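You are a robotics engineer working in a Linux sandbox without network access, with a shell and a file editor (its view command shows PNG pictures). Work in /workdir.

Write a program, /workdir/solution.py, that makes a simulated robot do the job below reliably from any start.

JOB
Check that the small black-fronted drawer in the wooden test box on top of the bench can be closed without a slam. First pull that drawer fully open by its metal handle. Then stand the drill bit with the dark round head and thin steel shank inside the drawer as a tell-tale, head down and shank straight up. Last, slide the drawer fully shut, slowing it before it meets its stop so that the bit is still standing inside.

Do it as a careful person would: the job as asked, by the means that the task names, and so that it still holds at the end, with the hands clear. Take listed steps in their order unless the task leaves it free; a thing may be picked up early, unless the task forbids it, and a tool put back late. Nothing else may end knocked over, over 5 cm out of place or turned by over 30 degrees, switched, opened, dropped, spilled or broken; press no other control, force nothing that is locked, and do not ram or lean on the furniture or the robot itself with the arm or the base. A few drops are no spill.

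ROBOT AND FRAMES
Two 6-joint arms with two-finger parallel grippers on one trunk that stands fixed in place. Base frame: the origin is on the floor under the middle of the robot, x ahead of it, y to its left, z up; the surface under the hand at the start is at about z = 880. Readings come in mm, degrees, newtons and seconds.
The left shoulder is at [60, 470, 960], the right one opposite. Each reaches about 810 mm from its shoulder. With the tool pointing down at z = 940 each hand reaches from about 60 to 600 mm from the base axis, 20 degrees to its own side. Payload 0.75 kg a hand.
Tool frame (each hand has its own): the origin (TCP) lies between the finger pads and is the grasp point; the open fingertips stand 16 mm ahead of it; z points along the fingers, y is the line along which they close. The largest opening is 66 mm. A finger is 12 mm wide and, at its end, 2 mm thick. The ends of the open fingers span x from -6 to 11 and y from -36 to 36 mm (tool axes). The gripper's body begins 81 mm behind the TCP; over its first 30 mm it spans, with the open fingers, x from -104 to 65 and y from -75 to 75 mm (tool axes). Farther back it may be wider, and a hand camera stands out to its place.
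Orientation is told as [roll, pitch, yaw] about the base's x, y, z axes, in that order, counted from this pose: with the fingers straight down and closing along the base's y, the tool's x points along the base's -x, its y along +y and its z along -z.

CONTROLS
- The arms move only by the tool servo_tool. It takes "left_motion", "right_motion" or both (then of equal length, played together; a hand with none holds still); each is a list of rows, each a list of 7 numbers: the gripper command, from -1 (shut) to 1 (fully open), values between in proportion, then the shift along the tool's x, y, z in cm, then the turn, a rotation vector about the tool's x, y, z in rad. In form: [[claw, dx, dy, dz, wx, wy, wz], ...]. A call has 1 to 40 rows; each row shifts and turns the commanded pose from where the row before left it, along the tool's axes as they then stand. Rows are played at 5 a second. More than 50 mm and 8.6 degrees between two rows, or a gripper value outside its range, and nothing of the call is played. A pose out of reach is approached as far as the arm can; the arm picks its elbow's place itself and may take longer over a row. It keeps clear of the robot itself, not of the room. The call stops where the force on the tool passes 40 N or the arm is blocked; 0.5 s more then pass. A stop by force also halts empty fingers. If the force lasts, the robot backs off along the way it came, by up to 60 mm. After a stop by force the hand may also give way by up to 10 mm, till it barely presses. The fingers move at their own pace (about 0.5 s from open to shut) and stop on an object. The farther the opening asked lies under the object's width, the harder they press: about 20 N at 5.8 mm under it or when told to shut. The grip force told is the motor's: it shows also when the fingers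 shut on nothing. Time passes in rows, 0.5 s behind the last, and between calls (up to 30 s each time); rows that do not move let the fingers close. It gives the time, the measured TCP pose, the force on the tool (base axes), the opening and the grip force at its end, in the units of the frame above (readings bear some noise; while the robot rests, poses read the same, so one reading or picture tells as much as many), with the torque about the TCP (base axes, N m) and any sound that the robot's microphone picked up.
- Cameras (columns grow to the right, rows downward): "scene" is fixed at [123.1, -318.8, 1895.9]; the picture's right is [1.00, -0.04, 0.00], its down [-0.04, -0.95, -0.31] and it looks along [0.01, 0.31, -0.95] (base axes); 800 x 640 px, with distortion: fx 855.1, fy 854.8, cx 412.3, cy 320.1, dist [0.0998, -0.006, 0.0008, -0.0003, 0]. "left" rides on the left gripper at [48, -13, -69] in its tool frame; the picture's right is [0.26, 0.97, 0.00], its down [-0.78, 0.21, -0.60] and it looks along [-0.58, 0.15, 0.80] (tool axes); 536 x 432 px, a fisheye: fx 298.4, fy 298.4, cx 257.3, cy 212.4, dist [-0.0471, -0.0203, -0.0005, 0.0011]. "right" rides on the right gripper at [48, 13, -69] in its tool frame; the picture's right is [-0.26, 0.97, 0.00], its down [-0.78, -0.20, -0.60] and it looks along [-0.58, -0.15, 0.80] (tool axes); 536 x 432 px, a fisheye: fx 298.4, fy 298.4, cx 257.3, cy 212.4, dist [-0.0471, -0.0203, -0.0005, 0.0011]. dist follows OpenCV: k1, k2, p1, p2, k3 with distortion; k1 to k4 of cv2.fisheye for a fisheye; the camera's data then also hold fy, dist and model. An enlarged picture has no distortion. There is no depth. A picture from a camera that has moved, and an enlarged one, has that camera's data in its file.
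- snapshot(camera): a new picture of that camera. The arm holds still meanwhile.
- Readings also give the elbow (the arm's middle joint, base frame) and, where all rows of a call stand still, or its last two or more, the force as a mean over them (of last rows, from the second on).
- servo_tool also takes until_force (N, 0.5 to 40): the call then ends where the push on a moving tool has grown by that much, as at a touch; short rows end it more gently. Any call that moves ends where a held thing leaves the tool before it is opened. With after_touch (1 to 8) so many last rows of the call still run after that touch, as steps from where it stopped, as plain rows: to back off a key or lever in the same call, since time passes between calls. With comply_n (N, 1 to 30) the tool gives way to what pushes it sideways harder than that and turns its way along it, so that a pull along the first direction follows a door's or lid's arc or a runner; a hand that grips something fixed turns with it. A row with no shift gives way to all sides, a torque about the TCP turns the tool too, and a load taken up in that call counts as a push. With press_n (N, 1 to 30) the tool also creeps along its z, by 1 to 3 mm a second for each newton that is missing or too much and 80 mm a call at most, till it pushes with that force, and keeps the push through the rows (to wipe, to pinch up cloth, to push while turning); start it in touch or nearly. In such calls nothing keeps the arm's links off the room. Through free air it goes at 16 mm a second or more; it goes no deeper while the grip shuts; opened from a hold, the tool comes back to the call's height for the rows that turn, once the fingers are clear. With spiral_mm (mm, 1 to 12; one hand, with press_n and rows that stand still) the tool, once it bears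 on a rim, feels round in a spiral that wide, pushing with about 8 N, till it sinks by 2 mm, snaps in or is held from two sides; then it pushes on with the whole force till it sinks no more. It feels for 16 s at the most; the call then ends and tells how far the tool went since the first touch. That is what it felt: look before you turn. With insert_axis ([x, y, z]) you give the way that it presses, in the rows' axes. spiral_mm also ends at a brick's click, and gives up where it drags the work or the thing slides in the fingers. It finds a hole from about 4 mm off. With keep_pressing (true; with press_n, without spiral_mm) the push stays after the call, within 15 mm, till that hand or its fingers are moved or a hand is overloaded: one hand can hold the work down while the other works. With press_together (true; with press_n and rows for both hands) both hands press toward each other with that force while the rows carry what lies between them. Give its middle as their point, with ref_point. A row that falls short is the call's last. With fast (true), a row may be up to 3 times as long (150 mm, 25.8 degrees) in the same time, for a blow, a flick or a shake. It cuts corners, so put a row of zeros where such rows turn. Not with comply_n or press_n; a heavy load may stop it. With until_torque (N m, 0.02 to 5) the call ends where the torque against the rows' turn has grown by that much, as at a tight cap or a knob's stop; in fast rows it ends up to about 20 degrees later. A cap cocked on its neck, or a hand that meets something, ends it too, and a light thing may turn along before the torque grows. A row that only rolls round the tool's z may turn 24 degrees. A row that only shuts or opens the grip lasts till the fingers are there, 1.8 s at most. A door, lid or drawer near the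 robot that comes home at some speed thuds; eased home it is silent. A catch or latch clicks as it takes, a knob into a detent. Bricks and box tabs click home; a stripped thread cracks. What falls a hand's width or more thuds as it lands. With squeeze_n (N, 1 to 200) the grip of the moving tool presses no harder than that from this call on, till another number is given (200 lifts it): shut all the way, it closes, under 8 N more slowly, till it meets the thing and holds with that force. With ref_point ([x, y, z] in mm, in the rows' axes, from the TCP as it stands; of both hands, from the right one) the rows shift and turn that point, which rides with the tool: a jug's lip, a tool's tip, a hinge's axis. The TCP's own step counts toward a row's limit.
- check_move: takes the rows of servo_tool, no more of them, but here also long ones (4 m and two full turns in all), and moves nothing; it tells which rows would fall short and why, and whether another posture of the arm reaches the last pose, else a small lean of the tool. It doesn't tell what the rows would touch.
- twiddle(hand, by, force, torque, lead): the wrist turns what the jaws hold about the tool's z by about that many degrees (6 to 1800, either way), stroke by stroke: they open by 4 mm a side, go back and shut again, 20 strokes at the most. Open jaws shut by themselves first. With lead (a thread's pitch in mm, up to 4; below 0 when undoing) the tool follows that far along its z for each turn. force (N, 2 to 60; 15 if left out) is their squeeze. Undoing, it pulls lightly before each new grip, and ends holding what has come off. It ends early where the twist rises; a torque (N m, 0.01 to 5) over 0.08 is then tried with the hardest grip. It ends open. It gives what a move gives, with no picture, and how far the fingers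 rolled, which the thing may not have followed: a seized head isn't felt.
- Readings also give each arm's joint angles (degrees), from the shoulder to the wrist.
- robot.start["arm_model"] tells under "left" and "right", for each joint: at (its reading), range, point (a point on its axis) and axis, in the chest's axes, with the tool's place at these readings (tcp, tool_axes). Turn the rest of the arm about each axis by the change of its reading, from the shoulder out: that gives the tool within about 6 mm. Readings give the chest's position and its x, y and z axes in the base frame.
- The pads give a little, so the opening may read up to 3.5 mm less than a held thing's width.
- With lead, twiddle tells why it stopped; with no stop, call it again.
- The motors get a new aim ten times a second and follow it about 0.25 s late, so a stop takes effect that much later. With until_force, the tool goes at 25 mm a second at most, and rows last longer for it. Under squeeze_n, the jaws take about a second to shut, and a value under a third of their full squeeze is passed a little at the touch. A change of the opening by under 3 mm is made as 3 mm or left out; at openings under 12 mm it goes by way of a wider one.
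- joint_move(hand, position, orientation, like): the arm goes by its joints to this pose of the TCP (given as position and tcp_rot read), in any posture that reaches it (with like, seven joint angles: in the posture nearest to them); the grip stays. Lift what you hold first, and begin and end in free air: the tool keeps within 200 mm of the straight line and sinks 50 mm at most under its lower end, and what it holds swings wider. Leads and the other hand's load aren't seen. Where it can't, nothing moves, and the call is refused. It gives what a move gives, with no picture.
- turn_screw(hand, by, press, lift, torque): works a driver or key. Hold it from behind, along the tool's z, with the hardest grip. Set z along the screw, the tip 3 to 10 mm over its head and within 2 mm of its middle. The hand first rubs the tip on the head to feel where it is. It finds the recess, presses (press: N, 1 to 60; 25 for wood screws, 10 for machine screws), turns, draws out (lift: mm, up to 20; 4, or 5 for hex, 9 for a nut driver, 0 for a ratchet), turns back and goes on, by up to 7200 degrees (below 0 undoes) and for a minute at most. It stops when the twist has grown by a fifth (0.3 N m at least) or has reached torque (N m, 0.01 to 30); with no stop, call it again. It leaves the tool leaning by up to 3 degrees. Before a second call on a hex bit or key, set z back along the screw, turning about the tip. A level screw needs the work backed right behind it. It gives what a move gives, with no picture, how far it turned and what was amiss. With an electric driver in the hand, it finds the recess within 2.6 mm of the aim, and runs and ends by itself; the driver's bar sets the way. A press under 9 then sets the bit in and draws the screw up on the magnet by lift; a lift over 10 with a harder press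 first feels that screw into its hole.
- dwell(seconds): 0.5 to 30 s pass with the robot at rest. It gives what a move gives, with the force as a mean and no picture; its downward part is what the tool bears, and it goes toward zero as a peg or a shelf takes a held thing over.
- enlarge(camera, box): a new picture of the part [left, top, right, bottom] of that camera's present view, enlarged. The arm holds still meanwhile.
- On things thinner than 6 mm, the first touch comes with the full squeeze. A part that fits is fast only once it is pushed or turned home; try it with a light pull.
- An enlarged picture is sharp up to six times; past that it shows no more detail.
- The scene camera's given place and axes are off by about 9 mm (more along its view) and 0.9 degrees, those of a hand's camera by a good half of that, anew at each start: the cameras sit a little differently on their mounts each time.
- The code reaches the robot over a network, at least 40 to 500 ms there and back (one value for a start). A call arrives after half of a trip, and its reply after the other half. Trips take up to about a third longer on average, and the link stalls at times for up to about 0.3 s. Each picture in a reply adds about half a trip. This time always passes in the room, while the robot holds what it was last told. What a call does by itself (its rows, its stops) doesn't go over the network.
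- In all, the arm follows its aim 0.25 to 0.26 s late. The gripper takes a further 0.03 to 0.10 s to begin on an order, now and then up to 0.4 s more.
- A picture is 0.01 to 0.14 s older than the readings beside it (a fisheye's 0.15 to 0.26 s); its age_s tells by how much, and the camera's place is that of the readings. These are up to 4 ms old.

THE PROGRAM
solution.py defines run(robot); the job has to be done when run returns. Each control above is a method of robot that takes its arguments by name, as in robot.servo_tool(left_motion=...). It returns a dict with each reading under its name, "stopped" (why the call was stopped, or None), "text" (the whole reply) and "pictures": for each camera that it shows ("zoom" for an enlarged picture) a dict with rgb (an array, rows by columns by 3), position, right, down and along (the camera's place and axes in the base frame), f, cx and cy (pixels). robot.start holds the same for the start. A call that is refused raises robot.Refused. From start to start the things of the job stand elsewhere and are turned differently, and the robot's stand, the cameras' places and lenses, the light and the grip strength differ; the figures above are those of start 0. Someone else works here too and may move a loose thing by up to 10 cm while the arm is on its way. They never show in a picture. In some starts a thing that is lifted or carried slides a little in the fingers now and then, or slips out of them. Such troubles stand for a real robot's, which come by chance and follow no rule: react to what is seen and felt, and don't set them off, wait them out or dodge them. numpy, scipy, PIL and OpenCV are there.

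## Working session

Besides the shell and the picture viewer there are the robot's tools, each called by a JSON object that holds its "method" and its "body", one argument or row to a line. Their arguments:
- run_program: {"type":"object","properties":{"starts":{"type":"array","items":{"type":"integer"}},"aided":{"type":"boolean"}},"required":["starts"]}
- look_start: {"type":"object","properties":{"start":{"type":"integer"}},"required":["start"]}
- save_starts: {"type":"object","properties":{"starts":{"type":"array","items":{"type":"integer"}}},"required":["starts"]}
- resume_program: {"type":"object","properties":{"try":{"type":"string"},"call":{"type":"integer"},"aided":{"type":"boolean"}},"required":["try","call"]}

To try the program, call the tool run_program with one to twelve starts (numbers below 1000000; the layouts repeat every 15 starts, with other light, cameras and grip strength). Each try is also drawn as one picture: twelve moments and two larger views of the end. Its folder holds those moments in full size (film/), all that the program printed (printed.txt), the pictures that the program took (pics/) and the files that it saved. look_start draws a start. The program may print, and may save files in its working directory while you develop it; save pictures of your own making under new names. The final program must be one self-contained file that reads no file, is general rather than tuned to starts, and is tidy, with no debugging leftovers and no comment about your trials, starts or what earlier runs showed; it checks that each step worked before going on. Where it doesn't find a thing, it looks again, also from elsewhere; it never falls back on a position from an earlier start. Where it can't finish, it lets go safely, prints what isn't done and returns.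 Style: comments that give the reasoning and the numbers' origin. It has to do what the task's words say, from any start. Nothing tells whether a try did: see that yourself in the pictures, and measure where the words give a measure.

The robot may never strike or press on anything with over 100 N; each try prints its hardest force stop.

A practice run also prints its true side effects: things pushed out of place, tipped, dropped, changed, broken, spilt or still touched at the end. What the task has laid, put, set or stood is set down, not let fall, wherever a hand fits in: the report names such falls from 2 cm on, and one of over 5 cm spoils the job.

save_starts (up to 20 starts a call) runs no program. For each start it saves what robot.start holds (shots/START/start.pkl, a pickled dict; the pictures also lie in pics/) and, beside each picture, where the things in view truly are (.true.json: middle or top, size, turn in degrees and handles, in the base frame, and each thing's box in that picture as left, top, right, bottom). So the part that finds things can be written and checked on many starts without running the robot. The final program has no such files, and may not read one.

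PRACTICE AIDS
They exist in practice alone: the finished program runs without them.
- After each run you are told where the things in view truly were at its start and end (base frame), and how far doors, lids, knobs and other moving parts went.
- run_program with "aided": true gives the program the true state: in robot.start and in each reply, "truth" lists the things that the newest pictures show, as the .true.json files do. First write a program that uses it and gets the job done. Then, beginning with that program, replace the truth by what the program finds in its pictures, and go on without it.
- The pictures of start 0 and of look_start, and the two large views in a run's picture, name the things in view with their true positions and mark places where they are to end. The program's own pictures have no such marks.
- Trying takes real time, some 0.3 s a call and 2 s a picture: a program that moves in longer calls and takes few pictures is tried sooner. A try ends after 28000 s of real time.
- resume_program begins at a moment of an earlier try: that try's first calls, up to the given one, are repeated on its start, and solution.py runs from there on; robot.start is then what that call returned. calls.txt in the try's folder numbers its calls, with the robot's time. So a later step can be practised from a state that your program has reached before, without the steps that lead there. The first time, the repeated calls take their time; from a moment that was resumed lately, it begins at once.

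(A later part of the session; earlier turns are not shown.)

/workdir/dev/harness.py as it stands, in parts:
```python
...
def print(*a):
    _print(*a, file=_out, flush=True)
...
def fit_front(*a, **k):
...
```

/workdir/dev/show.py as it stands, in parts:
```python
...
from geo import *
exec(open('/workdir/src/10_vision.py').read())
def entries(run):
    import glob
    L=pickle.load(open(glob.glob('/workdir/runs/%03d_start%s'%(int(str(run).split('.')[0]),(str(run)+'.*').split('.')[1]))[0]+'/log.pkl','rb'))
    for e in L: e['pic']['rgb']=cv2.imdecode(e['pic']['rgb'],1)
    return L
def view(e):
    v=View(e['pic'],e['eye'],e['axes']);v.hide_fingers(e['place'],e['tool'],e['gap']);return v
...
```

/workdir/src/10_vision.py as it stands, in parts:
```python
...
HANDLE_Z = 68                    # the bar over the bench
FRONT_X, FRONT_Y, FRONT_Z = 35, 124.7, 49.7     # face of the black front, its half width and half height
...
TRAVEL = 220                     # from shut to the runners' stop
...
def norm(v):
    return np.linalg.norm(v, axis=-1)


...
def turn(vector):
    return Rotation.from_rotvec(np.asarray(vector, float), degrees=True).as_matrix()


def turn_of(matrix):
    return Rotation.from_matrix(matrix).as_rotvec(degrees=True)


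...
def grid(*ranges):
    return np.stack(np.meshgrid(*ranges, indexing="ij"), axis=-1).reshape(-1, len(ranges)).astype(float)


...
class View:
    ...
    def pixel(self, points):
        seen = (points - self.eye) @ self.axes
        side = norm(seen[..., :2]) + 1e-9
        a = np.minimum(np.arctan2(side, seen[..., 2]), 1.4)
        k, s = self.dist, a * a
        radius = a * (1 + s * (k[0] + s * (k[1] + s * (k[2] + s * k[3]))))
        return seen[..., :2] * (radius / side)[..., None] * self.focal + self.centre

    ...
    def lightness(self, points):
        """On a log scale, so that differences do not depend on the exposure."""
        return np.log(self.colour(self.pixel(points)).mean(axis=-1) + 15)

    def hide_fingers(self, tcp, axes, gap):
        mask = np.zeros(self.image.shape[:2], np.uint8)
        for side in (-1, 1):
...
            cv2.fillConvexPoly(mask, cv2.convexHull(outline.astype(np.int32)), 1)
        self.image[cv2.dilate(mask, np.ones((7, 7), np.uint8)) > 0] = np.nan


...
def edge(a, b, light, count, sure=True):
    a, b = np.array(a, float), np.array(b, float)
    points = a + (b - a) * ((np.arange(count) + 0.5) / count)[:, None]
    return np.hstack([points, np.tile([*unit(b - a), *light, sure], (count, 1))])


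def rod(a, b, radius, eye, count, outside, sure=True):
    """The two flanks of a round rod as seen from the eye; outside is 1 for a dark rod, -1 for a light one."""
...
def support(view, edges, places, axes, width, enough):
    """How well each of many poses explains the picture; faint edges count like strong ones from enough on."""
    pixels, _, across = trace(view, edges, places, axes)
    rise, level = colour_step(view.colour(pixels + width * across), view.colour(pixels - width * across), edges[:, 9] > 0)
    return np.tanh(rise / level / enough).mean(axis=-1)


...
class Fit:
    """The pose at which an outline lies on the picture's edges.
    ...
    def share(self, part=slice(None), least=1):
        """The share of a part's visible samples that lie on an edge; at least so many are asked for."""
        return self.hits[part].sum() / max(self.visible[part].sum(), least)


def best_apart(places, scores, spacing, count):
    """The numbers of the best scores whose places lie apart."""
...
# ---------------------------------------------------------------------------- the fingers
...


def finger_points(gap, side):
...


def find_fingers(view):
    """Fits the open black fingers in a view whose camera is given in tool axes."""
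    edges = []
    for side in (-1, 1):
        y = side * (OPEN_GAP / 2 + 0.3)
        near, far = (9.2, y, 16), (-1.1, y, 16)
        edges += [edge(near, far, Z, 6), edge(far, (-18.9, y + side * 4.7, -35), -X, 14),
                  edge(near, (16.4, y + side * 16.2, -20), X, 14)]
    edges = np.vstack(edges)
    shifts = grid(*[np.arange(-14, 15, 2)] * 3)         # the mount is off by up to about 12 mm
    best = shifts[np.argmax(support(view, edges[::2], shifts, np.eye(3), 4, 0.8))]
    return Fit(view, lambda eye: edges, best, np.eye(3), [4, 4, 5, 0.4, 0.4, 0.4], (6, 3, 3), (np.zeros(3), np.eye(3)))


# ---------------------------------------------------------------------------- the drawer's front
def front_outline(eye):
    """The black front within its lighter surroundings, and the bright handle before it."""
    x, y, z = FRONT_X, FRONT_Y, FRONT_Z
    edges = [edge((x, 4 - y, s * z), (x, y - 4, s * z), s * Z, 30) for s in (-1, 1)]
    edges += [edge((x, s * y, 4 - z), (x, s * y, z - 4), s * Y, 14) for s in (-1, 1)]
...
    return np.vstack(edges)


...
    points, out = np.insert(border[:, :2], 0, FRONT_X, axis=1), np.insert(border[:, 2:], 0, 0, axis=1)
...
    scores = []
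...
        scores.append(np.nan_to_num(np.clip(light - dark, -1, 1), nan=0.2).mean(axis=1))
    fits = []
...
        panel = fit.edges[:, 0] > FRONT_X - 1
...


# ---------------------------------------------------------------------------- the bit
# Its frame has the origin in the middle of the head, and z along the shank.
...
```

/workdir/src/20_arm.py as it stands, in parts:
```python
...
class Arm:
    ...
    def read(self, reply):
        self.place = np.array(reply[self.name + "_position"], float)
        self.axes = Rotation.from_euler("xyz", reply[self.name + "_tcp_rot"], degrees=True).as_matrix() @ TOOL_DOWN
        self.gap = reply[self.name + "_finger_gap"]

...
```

```bash
cd /workdir; python3 - <<'E'
import re
p='src/10_vision.py';s=open(p).read()
s=s.replace("FRONT_X, FRONT_Y, FRONT_Z = 34, 124.5, 49.5     #","FRONT_X, FRONT_Y, FRONT_Z = 35, 124.7, 49.7     #")
s=s.replace("BAR_RADIUS, LEG_Y = 4.3, 45","BAR_RADIUS, LEG_Y = 4.7, 45")
a=s.index("def finger_points");b=s.index("def find_fingers")
s=s[:a]+'''# Cuts through a finger from tip to root (tool axes): z, from x to x, and from y to y beyond half the opening.
FINGER = np.array([(16, -2, 10, 0, 2), (-29, -25, 17, 3, 24), (-50, -37, 27, 5, 25), (-60, -33, 27, 6, 25),
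                   (-81, -22, 22, 6, 25)], float)


def finger_points(gap, side):
    """Points on the four edges of a finger."""
    z = np.array([16, 5, -6, -17, -29, -40, -50, -60, -81.0])
    x0, x1, y0, y1 = (np.interp(-z, -FINGER[:, 0], column) for column in FINGER.T[1:])
    return np.vstack([np.stack([x, side * (y + gap / 2), z], axis=1) for x in (x0, x1) for y in (y0, y1)])


'''+s[b:]
s=s.replace("""            outline = self.pixel(finger_points(gap, side) @ axes.T + tcp)
""","""            points = finger_points(gap, side)
            outline = self.pixel(points[points[:, 2] >= -60] @ axes.T + tcp)        # the rest lies behind the camera
""")
a=s.index("def front_outline");b=s.index("# ---------------------------------------------------------------------------- the bit")
s=s[:a]+'''def front_outline(eye):
    """The black front within its lighter surroundings, and the bright handle before it."""
    x, y, z = FRONT_X, FRONT_Y, FRONT_Z
    edges = [edge((x, 4 - y, s * z), (x, y - 4, s * z), s * Z, 30) for s in (-1, 1)]
    edges += [edge((x, s * y, 4 - z), (x, s * y, z - 4), s * Y, 14) for s in (-1, 1)]
    edges += [rod((0, 12 - LEG_Y, 0), (0, LEG_Y - 12, 0), BAR_RADIUS, eye, 12, -1)]
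    edges += [rod((12, s * LEG_Y, 0), (x - 6, s * LEG_Y, 0), BAR_RADIUS - 0.4, eye, 4, -1) for s in (-1, 1)]
    return np.vstack(edges)


def find_front(view, places, turns):
    """Tries the places and turns for a dark panel of the front's size, and fits front and handle at the best."""
    border = [(y, s * FRONT_Z, 0, s) for y in np.linspace(-100, 100, 9) for s in (-1, 1)]
    border = np.array(border + [(s * FRONT_Y, z, s, 0) for z in (-30, 0, 30) for s in (-1, 1)])
    points, out = np.insert(border[:, :2], 0, FRONT_X, axis=1), np.insert(border[:, 2:], 0, 0, axis=1)
    step = norm(places[1] - places[0])
    scores = []
    for axes in turns:
        light, dark = (view.lightness((points + d * out) @ axes.T + places[:, None]) for d in (step, -step))
        scores.append(np.nan_to_num(np.clip(light - dark, -1, 1), nan=0.2).mean(axis=1))
    fits = []
    for i in best_apart(places, np.max(scores, axis=0), 1.5 * step, 8):
        fit = Fit(view, front_outline, places[i], turns[np.argmax(scores, axis=0)[i]], [25, 25, 25, 4, 4, 6], (16, 8, 4, 3))
        panel = fit.edges[:, 0] > FRONT_X - 1
        if fit.share(panel, 36) > 0.85 and fit.share(~panel, 16) > 0.35:
            fits.append(fit)
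    return max(fits, key=lambda fit: fit.hits.sum(), default=None)


'''+s[b:]
open(p,'w').write(s)
E
cat > dev/tf.py <<'E'
import sys,time; sys.path.insert(0,'/workdir/dev')
from show import *
np.set_printoptions(suppress=True,precision=1,linewidth=200)
rng=np.random.default_rng(0)
near=grid(*[np.arange(-25,26,5)]*3)
far=grid(np.arange(280,600,10),np.arange(-100,300,10),948+np.array([-12,0,12]))
for run in sys.argv[1:]:
    last=None
    for e in entries(run):
        if e['hand']!='left': continue
        v=view(e);F=[f for f in e['fits'] if f[0]=='front']
        if 'find_drawer' in e['who']:
            t=time.time();f=find_front(v,far,turn(np.arange(-24,25,8)[:,None]*Z));print(run,e['n'],'far',f and (f.place,turn_of(f.axes),f.hits.sum(),f.visible.sum()),'%.1fs'%(time.time()-t));last=f;continue
        p=F[0][1] if F else last.place
        ref=find_front(v,p+near,[last.axes])
        if ref is None: print(run,e['n'],'NO REF');continue
        last=ref;errs=[];t=time.time()
        for k in range(8):
            f=find_front(v,ref.place+rng.uniform(-22,22,3)+near,[turn(rng.normal(0,2.5,3))@ref.axes])
            errs.append(norm(f.place-ref.place) if f else np.nan)
        pn=ref.edges[:,0]>34
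        print(run,e['n'],'%.2f %.2f'%(ref.share(pn),ref.share(~pn)),turn_of(ref.axes),np.array(errs),'%.2fs'%((time.time()-t)/8))
E
python3 dev/tf.py 9.7 10.0 10.1 10.2 10.3 10.4 10.5
```

```text
9.7 3 far (array([366. , 152.5, 954.2]), array([-1.3,  1.4, -1.6]), np.int64(121), np.int64(128)) 0.5s
9.7 5 0.85 0.78 [-0.1 -1.4 -0.4] [nan nan nan nan 0.  nan 0.1 nan] 0.18s
9.7 7 NO REF
9.7 9 NO REF
9.7 28 1.00 0.80 [-0.7  0.1 -0.6] [0.1 0.2 5.5 0.5 0.9 0.9 0.6 0.5] 0.17s
9.7 67 1.00 0.82 [-0.8 -0.  -0.5] [0.1 0.  0.  0.1 0.1 0.  0.1 0.1] 0.18s
9.7 69 1.00 0.72 [-0.6 -0.3 -0.5] [0.1 0.1 0.1 0.1 5.1 0.1 0.1 0.1] 0.19s
9.7 71 0.96 0.70 [ 0.3 -0.1  0.2] [4.4 4.4 0.  4.4 5.8 4.4 4.4 5.8] 0.14s
9.7 89 1.00 0.72 [ 0.2 -0.6  0. ] [ 1.7  1.8  nan  nan  0.1 47.8  nan  nan] 0.13s
10.0 3 far (array([373.7, 104.7, 963.4]), array([ 1.4, -0.3, -1.8]), np.int64(122), np.int64(128)) 0.3s
10.0 5 NO REF
10.0 7 NO REF
10.0 9 0.98 0.88 [ 2.7 -2.2 -1.7] [0.  0.  0.  0.  0.  0.  2.4 0. ] 0.12s
10.0 27 1.00 0.62 [ 1.1 -2.6 -1.7] [0.  0.  0.  0.  0.  0.  0.  0.2] 0.10s
10.0 72 1.00 0.80 [ 1.1 -2.5 -1.8] [0.  0.  0.2 0.  0.1 nan 0.  5. ] 0.10s
10.0 74 1.00 0.93 [ 1.3 -2.6 -2.1] [0.2 0.  0.3 0.1 0.  0.2 0.  0.7] 0.10s
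10.0 76 1.00 0.75 [ 1.3 -2.8 -2.1] [nan 1.3 0.  0.  6.8 4.3 4.3 0. ] 0.09s
10.0 94 1.00 0.80 [ 3.  -2.8 -1.6] [ 0.6  0.5  1.4  0.5 18.3  1.5  1.5 18.3] 0.10s
10.1 5 far (array([366.3, 159.1, 948.7]), array([ 3.8,  2.7, -5.4]), np.int64(113), np.int64(122)) 0.3s
10.1 7 1.00 0.80 [ 3.7 -0.2 -4.6] [0.1 0.1 0.  0.1 0.  0.  0.  nan] 0.10s
10.1 9 1.00 0.82 [ 3.9  0.2 -4.2] [1.2 0.  0.8 1.2 0.  0.  1.  1. ] 0.13s
10.1 11 0.98 0.88 [ 3.9  0.5 -3.9] [0.  0.  0.  4.6 0.  0.  0.  0. ] 0.13s
10.1 29 1.00 0.75 [ 4.   0.7 -4.3] [0.  0.  0.1 0.  6.  0.  0.  0.1] 0.13s
10.2 3 far (array([459.9, 150.2, 946.5]), array([-0.4,  3.3, -1.8]), np.int64(117), np.int64(126)) 0.2s
10.2 5 1.00 0.82 [-0.3 -0.6 -0.7] [ 0.  0.  0. nan nan  0.  0.  0.] 0.09s
10.2 7 0.98 0.90 [ 0.2 -1.1 -0.5] [5.6 0.  1.1 nan 0.1 0.  0.1 0. ] 0.10s
10.2 9 0.98 0.88 [-0.1 -0.8 -0.5] [nan 0.  0.  0.  0.  0.  7.9 5.4] 0.10s
10.2 28 1.00 0.85 [ 0.  -0.4 -0.6] [0.  0.1 0.  0.  0.  0.1 0.  nan] 0.09s
10.3 3 far (array([419.5, 160.1, 956.2]), array([-4.2,  1.4,  1.9]), np.int64(119), np.int64(128)) 0.2s
10.3 5 NO REF
10.3 7 0.98 0.90 [-2.4 -0.8  3.4] [0.  0.  0.  0.  1.1 0.  0.  5. ] 0.10s
10.3 9 0.98 0.88 [-1.6 -0.9  3.8] [0.  0.  0.  0.  8.7 0.  nan 2.7] 0.09s
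10.3 27 1.00 0.82 [-2.6 -1.7  3.8] [0.1 0.2 0.2 0.2 0.2 0.1 0.2 0.2] 0.09s
10.3 69 1.00 0.82 [-2.6 -1.5  4. ] [0.  0.2 0.1 2.2 0.  0.  0.2 0. ] 0.09s
10.3 71 1.00 0.82 [-2.9 -1.8  3.4] [1.6 0.3 1.4 1.7 1.4 1.4 1.4 1.7] 0.09s
10.3 73 1.00 0.90 [-2.6 -1.7  3.6] [nan 0.1 6.3 0.1 0.1 0.1 0.2 nan] 0.09s
10.3 91 NO REF
10.4 3 far (array([453.8,  51.5, 936.4]), array([1.7, 3.2, 0.2]), np.int64(121), np.int64(128)) 0.3s
10.4 5 1.00 0.80 [-0.1  0.4 -1.5] [0.1 0.2 0.  0.  0.1 0.  0.  0.1] 0.09s
10.4 7 1.00 0.85 [-0.   0.7 -0.8] [0.  0.  0.  0.2 0.  0.  0.  0. ] 0.10s
10.5 3 far (array([409.6, 121.5, 933.1]), array([-0.8,  4.9,  1.9]), np.int64(122), np.int64(128)) 0.2s
10.5 5 1.00 0.82 [-1.5  1.8  2.6] [0.4 0.4 0.4 0.4 nan 0.4 0.4 0.4] 0.09s
10.5 7 0.98 0.97 [-1.4  1.8  3.1] [0. 0. 0. 0. 0. 0. 0. 0.] 0.10s
10.5 9 0.98 0.93 [-1.7  2.   3.2] [0.  3.9 0.  nan 3.7 nan 0.1 0. ] 0.10s
10.5 27 1.00 0.82 [0.1 1.9 2.9] [1.6 0.2 0.5 0.2 0.9 0.5 0.9 1.6] 0.10s
```

```bash
cd /workdir; python3 - <<'E'
p='src/10_vision.py';s=open(p).read()
a=s.index("def find_front");b=s.index("# ---------------------------------------------------------------------------- the bit")
s=s[:a]+'''def fit_front(view, place, axes, doubt):
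    """Finds the front within about doubt (mm) of a pose, which may also be askew by some degrees.

    Several edges run side by side here, and a fit settles on the nearest. So a crowd of poses is bred first:
    the best are changed at random in ever smaller steps.
    """
    chance = np.random.default_rng(0)
    edges = front_outline((view.eye - place) @ axes)[::2]
    places, turns = place[None], axes[None]
    for step in doubt * 0.6 ** np.arange(1, 7):
        parents = chance.integers(len(places), size=1500)
        places = np.vstack([places, places[parents] + chance.normal(0, step, (1500, 3))])
        turns = np.vstack([turns, turn(chance.normal(0, 0.3 + step / 8, (1500, 3))) @ turns[parents]])
        width = 1.5 + 0.7 * step * view.focal[0] / norm(place - view.eye)
        best = best_apart(places, support(view, edges, places, turns, width, 0.5), step / 2, 40)
        places, turns = places[best], turns[best]
    fits = [Fit(view, front_outline, *pose, [10, 10, 10, 3, 3, 3], (5, 3, 3)) for pose in zip(places[:8], turns)]
    fit = max(fits, key=lambda fit: fit.hits.sum())
    panel = fit.edges[:, 0] > FRONT_X - 1
    return fit if fit.share(panel, 36) > 0.8 and fit.share(~panel, 16) > 0.45 else None


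def find_front(view, places, yaws):
    """Tries the places and yaws for a dark panel of the front's size, and fits front and handle at the best."""
    border = [(y, s * FRONT_Z, 0, s) for y in np.linspace(-100, 100, 6) for s in (-1, 1)]
    border = np.array(border + [(s * FRONT_Y, z, s, 0) for z in (-25, 25) for s in (-1, 1)])
    points, out = np.insert(border[:, :2], 0, FRONT_X, axis=1), np.insert(border[:, 2:], 0, 0, axis=1)
    turns, scores = turn(np.outer(yaws, Z)), []
    for axes in turns:
        light, dark = (view.lightness((points + d * out) @ axes.T + places[:, None]) for d in (14, -12))
        scores.append(np.nan_to_num(np.clip(light - dark, -1, 1), nan=0.2).mean(axis=1))
    fits = [fit_front(view, places[i], turns[np.argmax(scores, axis=0)[i]], 25)
            for i in best_apart(places, np.max(scores, axis=0), 40, 3)]
    return max(filter(None, fits), key=lambda fit: fit.hits.sum(), default=None)


'''+s[b:]
open(p,'w').write(s)
E
cat > dev/tf.py <<'E'
import sys,time; sys.path.insert(0,'/workdir/dev')
from show import *
from multiprocessing import Pool
cv2.setNumThreads(1)
np.set_printoptions(suppress=True,precision=1,linewidth=200)
far=grid(np.arange(280,600,10),np.arange(-100,300,10),948+np.array([-15,0,15]))
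def one(run):
    rng=np.random.default_rng(0);out=[]
    last=None
    for e in entries(run):
        if e['hand']!='left': continue
        v=view(e);F=[f for f in e['fits'] if f[0]=='front']
        if 'find_drawer' in e['who']:
            t=time.time();f=find_front(v,far,np.arange(-24,25,8));out.append('%s %d far %s %.1fs'%(run,e['n'],f and (f.place,turn_of(f.axes),int(f.hits.sum()),int(f.visible.sum())),time.time()-t));last=f;continue
        p=F[0][1] if F else last.place
        ref=fit_front(v,p,last.axes,25)
        if ref is None: out.append('%s %d NO REF'%(run,e['n']));continue
        last=ref;errs=[];t=time.time()
        for k in range(6):
            f=fit_front(v,ref.place+rng.uniform(-20,20,3),turn(rng.normal(0,2.5,3))@ref.axes,25)
            errs.append(norm(f.place-ref.place) if f else np.nan)
        pn=ref.edges[:,0]>34
        out.append('%s %d %.2f %.2f %s %s %.2fs'%(run,e['n'],ref.share(pn),ref.share(~pn),turn_of(ref.axes),np.array(errs),(time.time()-t)/6))
    return '\n'.join(out)
with Pool(4) as p: print('\n'.join(p.map(one,sys.argv[1:])))
E
nproc; OMP_NUM_THREADS=1 python3 dev/tf.py 9.7 10.0 10.1 10.2 10.3 10.4 10.5
```

```text
2
9.7 3 far (array([366. , 152.4, 954.2]), array([-1.2,  1.5, -1.5]), 122, 128) 3.7s
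9.7 5 0.85 0.78 [-0.1 -1.4 -0.4] [nan nan nan nan  0. nan] 1.03s
9.7 7 NO REF
9.7 9 NO REF
9.7 28 1.00 0.80 [-0.8  0.  -0.7] [0.3 6.  0.5 0.1 0.5 0.5] 1.01s
9.7 67 1.00 0.82 [-0.8  0.  -0.6] [0.  0.2 0.4 0.2 0.  0.1] 1.04s
9.7 69 1.00 0.75 [-0.6 -0.3 -0.5] [0.2 0.  0.  0.1 0.  0. ] 1.12s
9.7 71 1.00 0.82 [-0.7 -0.3 -0.7] [0.9 0.  0.  0.  0.3 0. ] 1.01s
9.7 89 1.00 0.82 [ 0.1 -0.6 -0.1] [nan 1.7 0.2 1.8 nan 0.1] 0.71s
10.0 3 far (array([373.5, 104.8, 963.4]), array([ 1.4, -0.4, -1.8]), 122, 128) 3.7s
10.0 5 NO REF
10.0 7 NO REF
10.0 9 0.98 0.88 [ 2.7 -2.2 -1.7] [0. 0. 0. 0. 0. 0.] 0.94s
10.0 27 1.00 0.65 [ 1.1 -2.6 -1.7] [0.1 0.1 0.1 0.1 0.1 0.1] 0.81s
10.0 72 1.00 0.80 [ 1.1 -2.5 -1.8] [0.1 0.  0.1 0.1 0.  0. ] 0.81s
10.0 74 1.00 0.85 [ 1.3 -2.4 -2.2] [0.1 0.3 0.  0.  0.3 0.1] 1.03s
10.0 76 1.00 0.78 [ 1.2 -2.8 -2.4] [0.2 0.1 0.1 0.4 4.3 2.6] 0.92s
10.0 94 1.00 0.88 [ 3.1 -2.8 -1.5] [2.  0.  0.1 0.1 0.1 0. ] 0.96s
10.1 5 far (array([366.5, 158. , 948.6]), array([ 4.2,  2.8, -4.5]), 115, 123) 3.5s
10.1 7 1.00 0.80 [ 3.7 -0.2 -4.6] [0.1 0.  0.1 0.  0.2 0. ] 0.91s
10.1 9 1.00 0.82 [ 3.9  0.2 -4.2] [1.  1.  0.9 1.  1.  1. ] 0.87s
10.1 11 0.98 0.88 [ 3.9  0.5 -3.9] [0. 0. 0. 0. 0. 0.] 0.81s
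10.1 29 1.00 0.70 [ 3.9  0.7 -4.3] [0.2 0.  0.2 0.2 0.2 0.1] 1.01s
10.2 3 far (array([459.9, 150.3, 946.5]), array([-0.5,  3.3, -2. ]), 117, 126) 3.3s
10.2 5 1.00 0.82 [-0.3 -0.6 -0.7] [0. 0. 0. 0. 0. 0.] 0.92s
10.2 7 0.98 0.90 [ 0.1 -1.1 -0.5] [0.2 0.1 0.1 0.1 1.  0. ] 0.86s
10.2 9 0.98 0.88 [-0.1 -0.8 -0.5] [0.  3.6 0.  0.  0.1 0. ] 1.06s
10.2 28 1.00 0.80 [-0.1 -0.4 -0.8] [0.9 0.2 0.8 0.  0.9 1. ] 1.02s
10.3 3 far (array([419.6, 159.7, 956.2]), array([-4.1,  1.5,  2.3]), 119, 128) 3.8s
10.3 5 NO REF
10.3 7 0.98 0.90 [-2.4 -0.8  3.4] [0. 0. 0. 0. 0. 0.] 0.85s
10.3 9 0.98 0.88 [-1.7 -0.9  3.8] [0. 0. 0. 0. 0. 0.] 0.75s
10.3 27 1.00 0.82 [-2.6 -1.7  3.8] [0.  0.  0.1 0.  0.1 0. ] 0.42s
10.3 69 1.00 0.82 [-2.6 -1.5  4.1] [0.1 0.  0.1 0.3 0.2 0. ] 0.36s
10.3 71 1.00 0.90 [-2.6 -1.7  3.7] [0.  0.2 0.  0.2 0.  0. ] 0.43s
10.3 73 1.00 0.90 [-2.6 -1.7  3.6] [0.2 0.1 0.3 0.1 0.1 0.1] 0.37s
10.3 91 1.00 0.85 [-2.  -1.1  3.7] [0.6 0.  0.7 nan nan 0. ] 0.37s
10.4 3 far (array([453.8,  51.5, 936.4]), array([1.7, 3.3, 0.2]), 121, 128) 2.7s
10.4 5 1.00 0.80 [-0.   0.4 -1.4] [0.2 0.2 0.2 0.2 0.2 0.3] 0.88s
10.4 7 1.00 0.85 [-0.   0.7 -0.8] [0.1 0.1 0.  0.  0.  0.1] 0.79s
10.5 3 far (array([409.6, 121.6, 933.1]), array([-0.9,  4.9,  1.7]), 123, 128) 1.8s
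10.5 5 1.00 0.80 [-1.5  1.8  2.5] [0.2 0.  0.  0.  0.  0.1] 0.37s
10.5 7 1.00 0.95 [-1.4  1.8  3.1] [0. 0. 0. 0. 0. 0.] 0.40s
10.5 9 0.98 0.93 [-1.7  2.   3.2] [0. 0. 0. 0. 0. 0.] 0.40s
10.5 27 1.00 0.88 [-0.2  1.8  2.6] [0.6 0.  0.2 0.2 0.2 0.2] 0.39s
```

```bash
cd /workdir; python3 dev/show.py 3 1.3 c130,0,470,290 9.7:5,7,9 10.3:5,91 9.7:89
```

```text
(no output)
```

View /workdir/view/a.png

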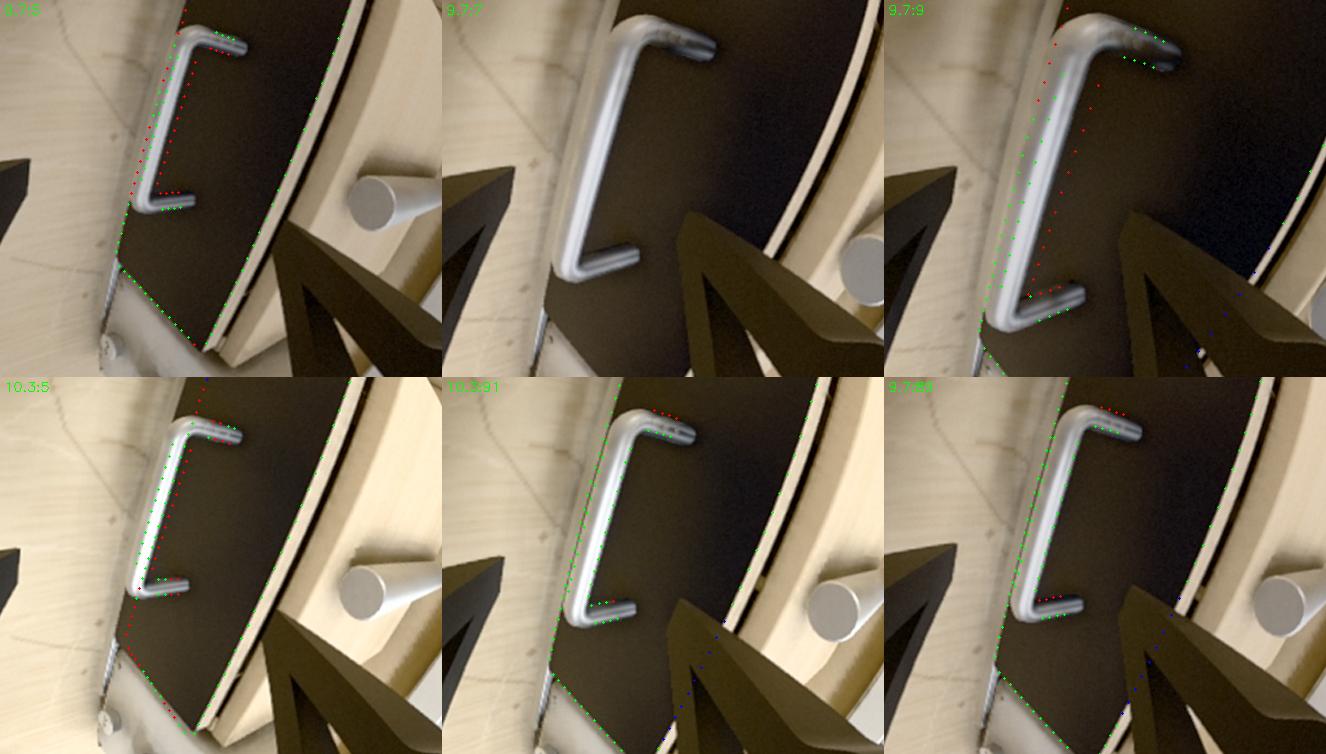

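```bash
cd /workdir; python3 - <<'E'
p='src/10_vision.py';s=open(p).read()
a=s.index("def front_outline");b=s.index("def fit_front")
s=s[:a]+'''def front_outline(eye):
    """The black front within its lighter surroundings, and the bright handle before it."""
    x, y, z = FRONT_X, FRONT_Y, FRONT_Z
    panel = np.vstack([edge((x, 4 - y, s * z), (x, y - 4, s * z), s * Z, 36) for s in (-1, 1)]
                      + [edge((x, s * y, 4 - z), (x, s * y, z - 4), s * Y, 14) for s in (-1, 1)])
    # Seen from steeply above, the bar covers the middle of the lower edge.
    at_bar = panel[:, :3] + (eye - panel[:, :3]) * x / (x - eye[0])
    covered = (np.abs(at_bar[:, 1]) < LEG_Y + 6) & (np.abs(at_bar[:, 2]) < 14)
    legs = [rod((12, s * LEG_Y, 0), (x - 4, s * LEG_Y, 0), BAR_RADIUS - 0.4, eye, 4, -1) for s in (-1, 1)]
    return np.vstack([panel[~covered], rod((0, 12 - LEG_Y, 0), (0, LEG_Y - 12, 0), BAR_RADIUS, eye, 12, -1), *legs])


'''+s[b:]
s=s.replace("""    edges = front_outline((view.eye - place) @ axes)[::2]
    places, turns""","""    places, turns""")
s=s.replace("""        parents = chance.integers(len(places), size=1500)
        places = np.vstack([places, places""","""        edges = front_outline((view.eye - places[0]) @ turns[0])[::2]
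        parents = chance.integers(len(places), size=1500)
        places = np.vstack([places, places""")
s=s.replace("fit.share(panel, 36) > 0.8 and fit.share(~panel, 16) > 0.45","fit.share(panel, 30) > 0.8 and fit.share(~panel, 16) > 0.4")
open(p,'w').write(s)
E
sed -i 's/Pool(4)/Pool(2)/' dev/tf.py; OMP_NUM_THREADS=1 python3 dev/tf.py 9.7 10.0 10.1 10.2 10.3 10.4 10.5 | awk '{print}' | cut -c1-110
```

```text
9.7 3 far (array([365.8, 152.6, 954.3]), array([-1.3,  1.5, -1.6]), 133, 140) 1.6s
9.7 5 0.98 0.78 [-0.1 -1.1 -0.3] [1.5 0.  0.  0.1 0.  0. ] 0.37s
9.7 7 1.00 0.85 [ 0.1 -0.5  0. ] [0.1 0.  0.  0.  0.1 0. ] 0.41s
9.7 9 0.96 0.78 [ 0.2 -0.2  1. ] [2.  2.  nan 3.9 2.  3.8] 0.34s
9.7 28 1.00 0.78 [-0.8  0.  -0.6] [0.2 0.2 0.4 0.5 0.3 0.3] 0.40s
9.7 67 1.00 0.82 [-0.8  0.  -0.5] [0.1 0.  0.  0.  0.1 0. ] 0.41s
9.7 69 1.00 0.72 [-0.6 -0.1 -0.4] [0.1 0.1 0.1 0.  0.  0.3] 0.41s
9.7 71 1.00 0.78 [-0.8  0.  -0.5] [0.5 0.2 1.5 1.3 1.5 1.5] 0.44s
9.7 89 1.00 0.80 [ 0.1 -0.8 -0.1] [1.9 1.8 1.9 1.8 1.8 0. ] 0.51s
10.0 3 far (array([373.5, 104.3, 963.5]), array([ 1.6, -0.3, -1.3]), 134, 140) 1.9s
10.0 5 0.98 0.80 [ 2.7 -2.7 -1.7] [0.  0.  2.4 0.  0.  0. ] 0.50s
10.0 7 1.00 0.70 [ 3.  -2.3 -1.4] [0.7 0.3 0.  0.3 0.2 0. ] 0.50s
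10.0 9 0.98 0.90 [ 2.7 -2.2 -1.7] [0.  0.  0.  0.  3.3 0. ] 0.59s
10.0 27 1.00 0.68 [ 1.1 -2.6 -1.7] [0.1 0.  0.  0.1 0.1 0.1] 0.57s
10.0 72 1.00 0.82 [ 1.1 -2.4 -1.8] [0.1 0.1 0.2 0.1 0.1 0.1] 0.48s
10.0 74 1.00 0.80 [ 1.3 -2.5 -2.2] [0.2 0.  0.1 0.1 0.1 0. ] 0.44s
10.0 76 1.00 0.68 [ 1.1 -2.3 -2.8] [0.  1.3 1.4 1.2 1.4 0.1] 0.61s
10.0 94 1.00 0.88 [ 3.  -2.5 -1.3] [0.  8.4 0.  7.3 0.  0. ] 0.56s
10.1 5 far (array([366.3, 157.9, 948.8]), array([ 4.2,  2.9, -4.5]), 127, 134) 2.0s
10.1 7 1.00 0.80 [ 3.7 -0.4 -4.6] [0.1 0.  0.1 0.  0.1 0.1] 0.52s
10.1 9 1.00 0.88 [ 4.2  0.2 -3.9] [10.1  1.3  0.   1.3  0.   0. ] 0.59s
10.1 11 0.98 0.93 [ 3.8  0.5 -3.9] [0.  0.  0.  0.1 0.  0. ] 0.58s
10.1 29 1.00 0.72 [ 4.   0.7 -4.3] [0.1 0.  0.  0.1 0.  0.1] 0.72s
10.2 3 far (array([459.5, 150.2, 946.7]), array([-0.4,  3.4, -1.8]), 130, 138) 1.9s
10.2 5 1.00 0.82 [-0.3 -0.9 -0.8] [0.7 0.7 0.1 0.4 0.7 0.7] 0.54s
10.2 7 0.97 0.88 [ 0.1 -0.7 -0.4] [0.8 0.9 0.  0.  0.  0.3] 0.55s
10.2 9 0.97 0.90 [-0.1 -0.6 -0.4] [0.1 0.1 0.1 0.  0.1 0.1] 0.57s
10.2 28 1.00 0.80 [-0.1 -0.3 -0.7] [0.  0.8 0.  0.  0.  0. ] 0.59s
10.3 3 far (array([419.3, 160.1, 956.3]), array([-4.3,  1.5,  1.9]), 130, 140) 2.3s
10.3 5 1.00 0.82 [-1.7 -1.2  3.8] [0. 0. 0. 0. 0. 0.] 0.54s
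10.3 7 0.98 0.90 [-2.4 -0.8  3.4] [0. 0. 0. 0. 0. 0.] 0.51s
10.3 9 0.97 0.88 [-1.7 -0.6  3.9] [0.1 0.  0.1 0.  0.  0.1] 0.52s
10.3 27 1.00 0.82 [-2.6 -1.6  3.8] [0.  0.  0.1 0.1 0.  0.1] 0.45s
10.3 69 1.00 0.82 [-2.7 -1.5  4.1] [0.  0.1 0.  0.1 0.2 0. ] 0.45s
10.3 71 1.00 0.90 [-2.6 -1.4  3.8] [0. 0. 0. 0. 0. 0.] 0.40s
10.3 73 0.97 0.93 [-2.9 -1.2  3.6] [0.  0.9 0.9 1.2 0.9 0. ] 0.39s
10.3 91 1.00 0.93 [-1.8 -1.4  3.7] [0.5 0.5 0.6 0.5 0.5 0.5] 0.47s
10.4 3 far (array([453.9,  51.6, 936.4]), array([1.6, 3.3, 0.1]), 133, 140) 1.8s
10.4 5 1.00 0.80 [-0.   0.4 -1.4] [0.2 0.  0.1 0.  0.  0. ] 0.57s
10.4 7 1.00 0.82 [-0.   0.8 -0.8] [0.  0.  0.1 0.  0.  0. ] 0.61s
10.5 3 far (array([409.3, 121.3, 933.4]), array([-0.7,  5. ,  2.1]), 135, 140) 2.1s
10.5 5 1.00 0.80 [-1.5  1.8  2.5] [0. 0. 0. 0. 0. 0.] 0.54s
10.5 7 0.97 0.95 [-1.5  2.1  3.2] [0.  0.  0.  0.  0.1 0.1] 0.58s
10.5 9 0.98 0.93 [-1.7  2.   3.3] [0.1 3.8 0.1 3.9 0.  0.1] 0.50s
10.5 27 1.00 0.88 [0.1 2.2 3.1] [0.1 1.1 0.2 1.  0.1 0. ] 0.45s
```

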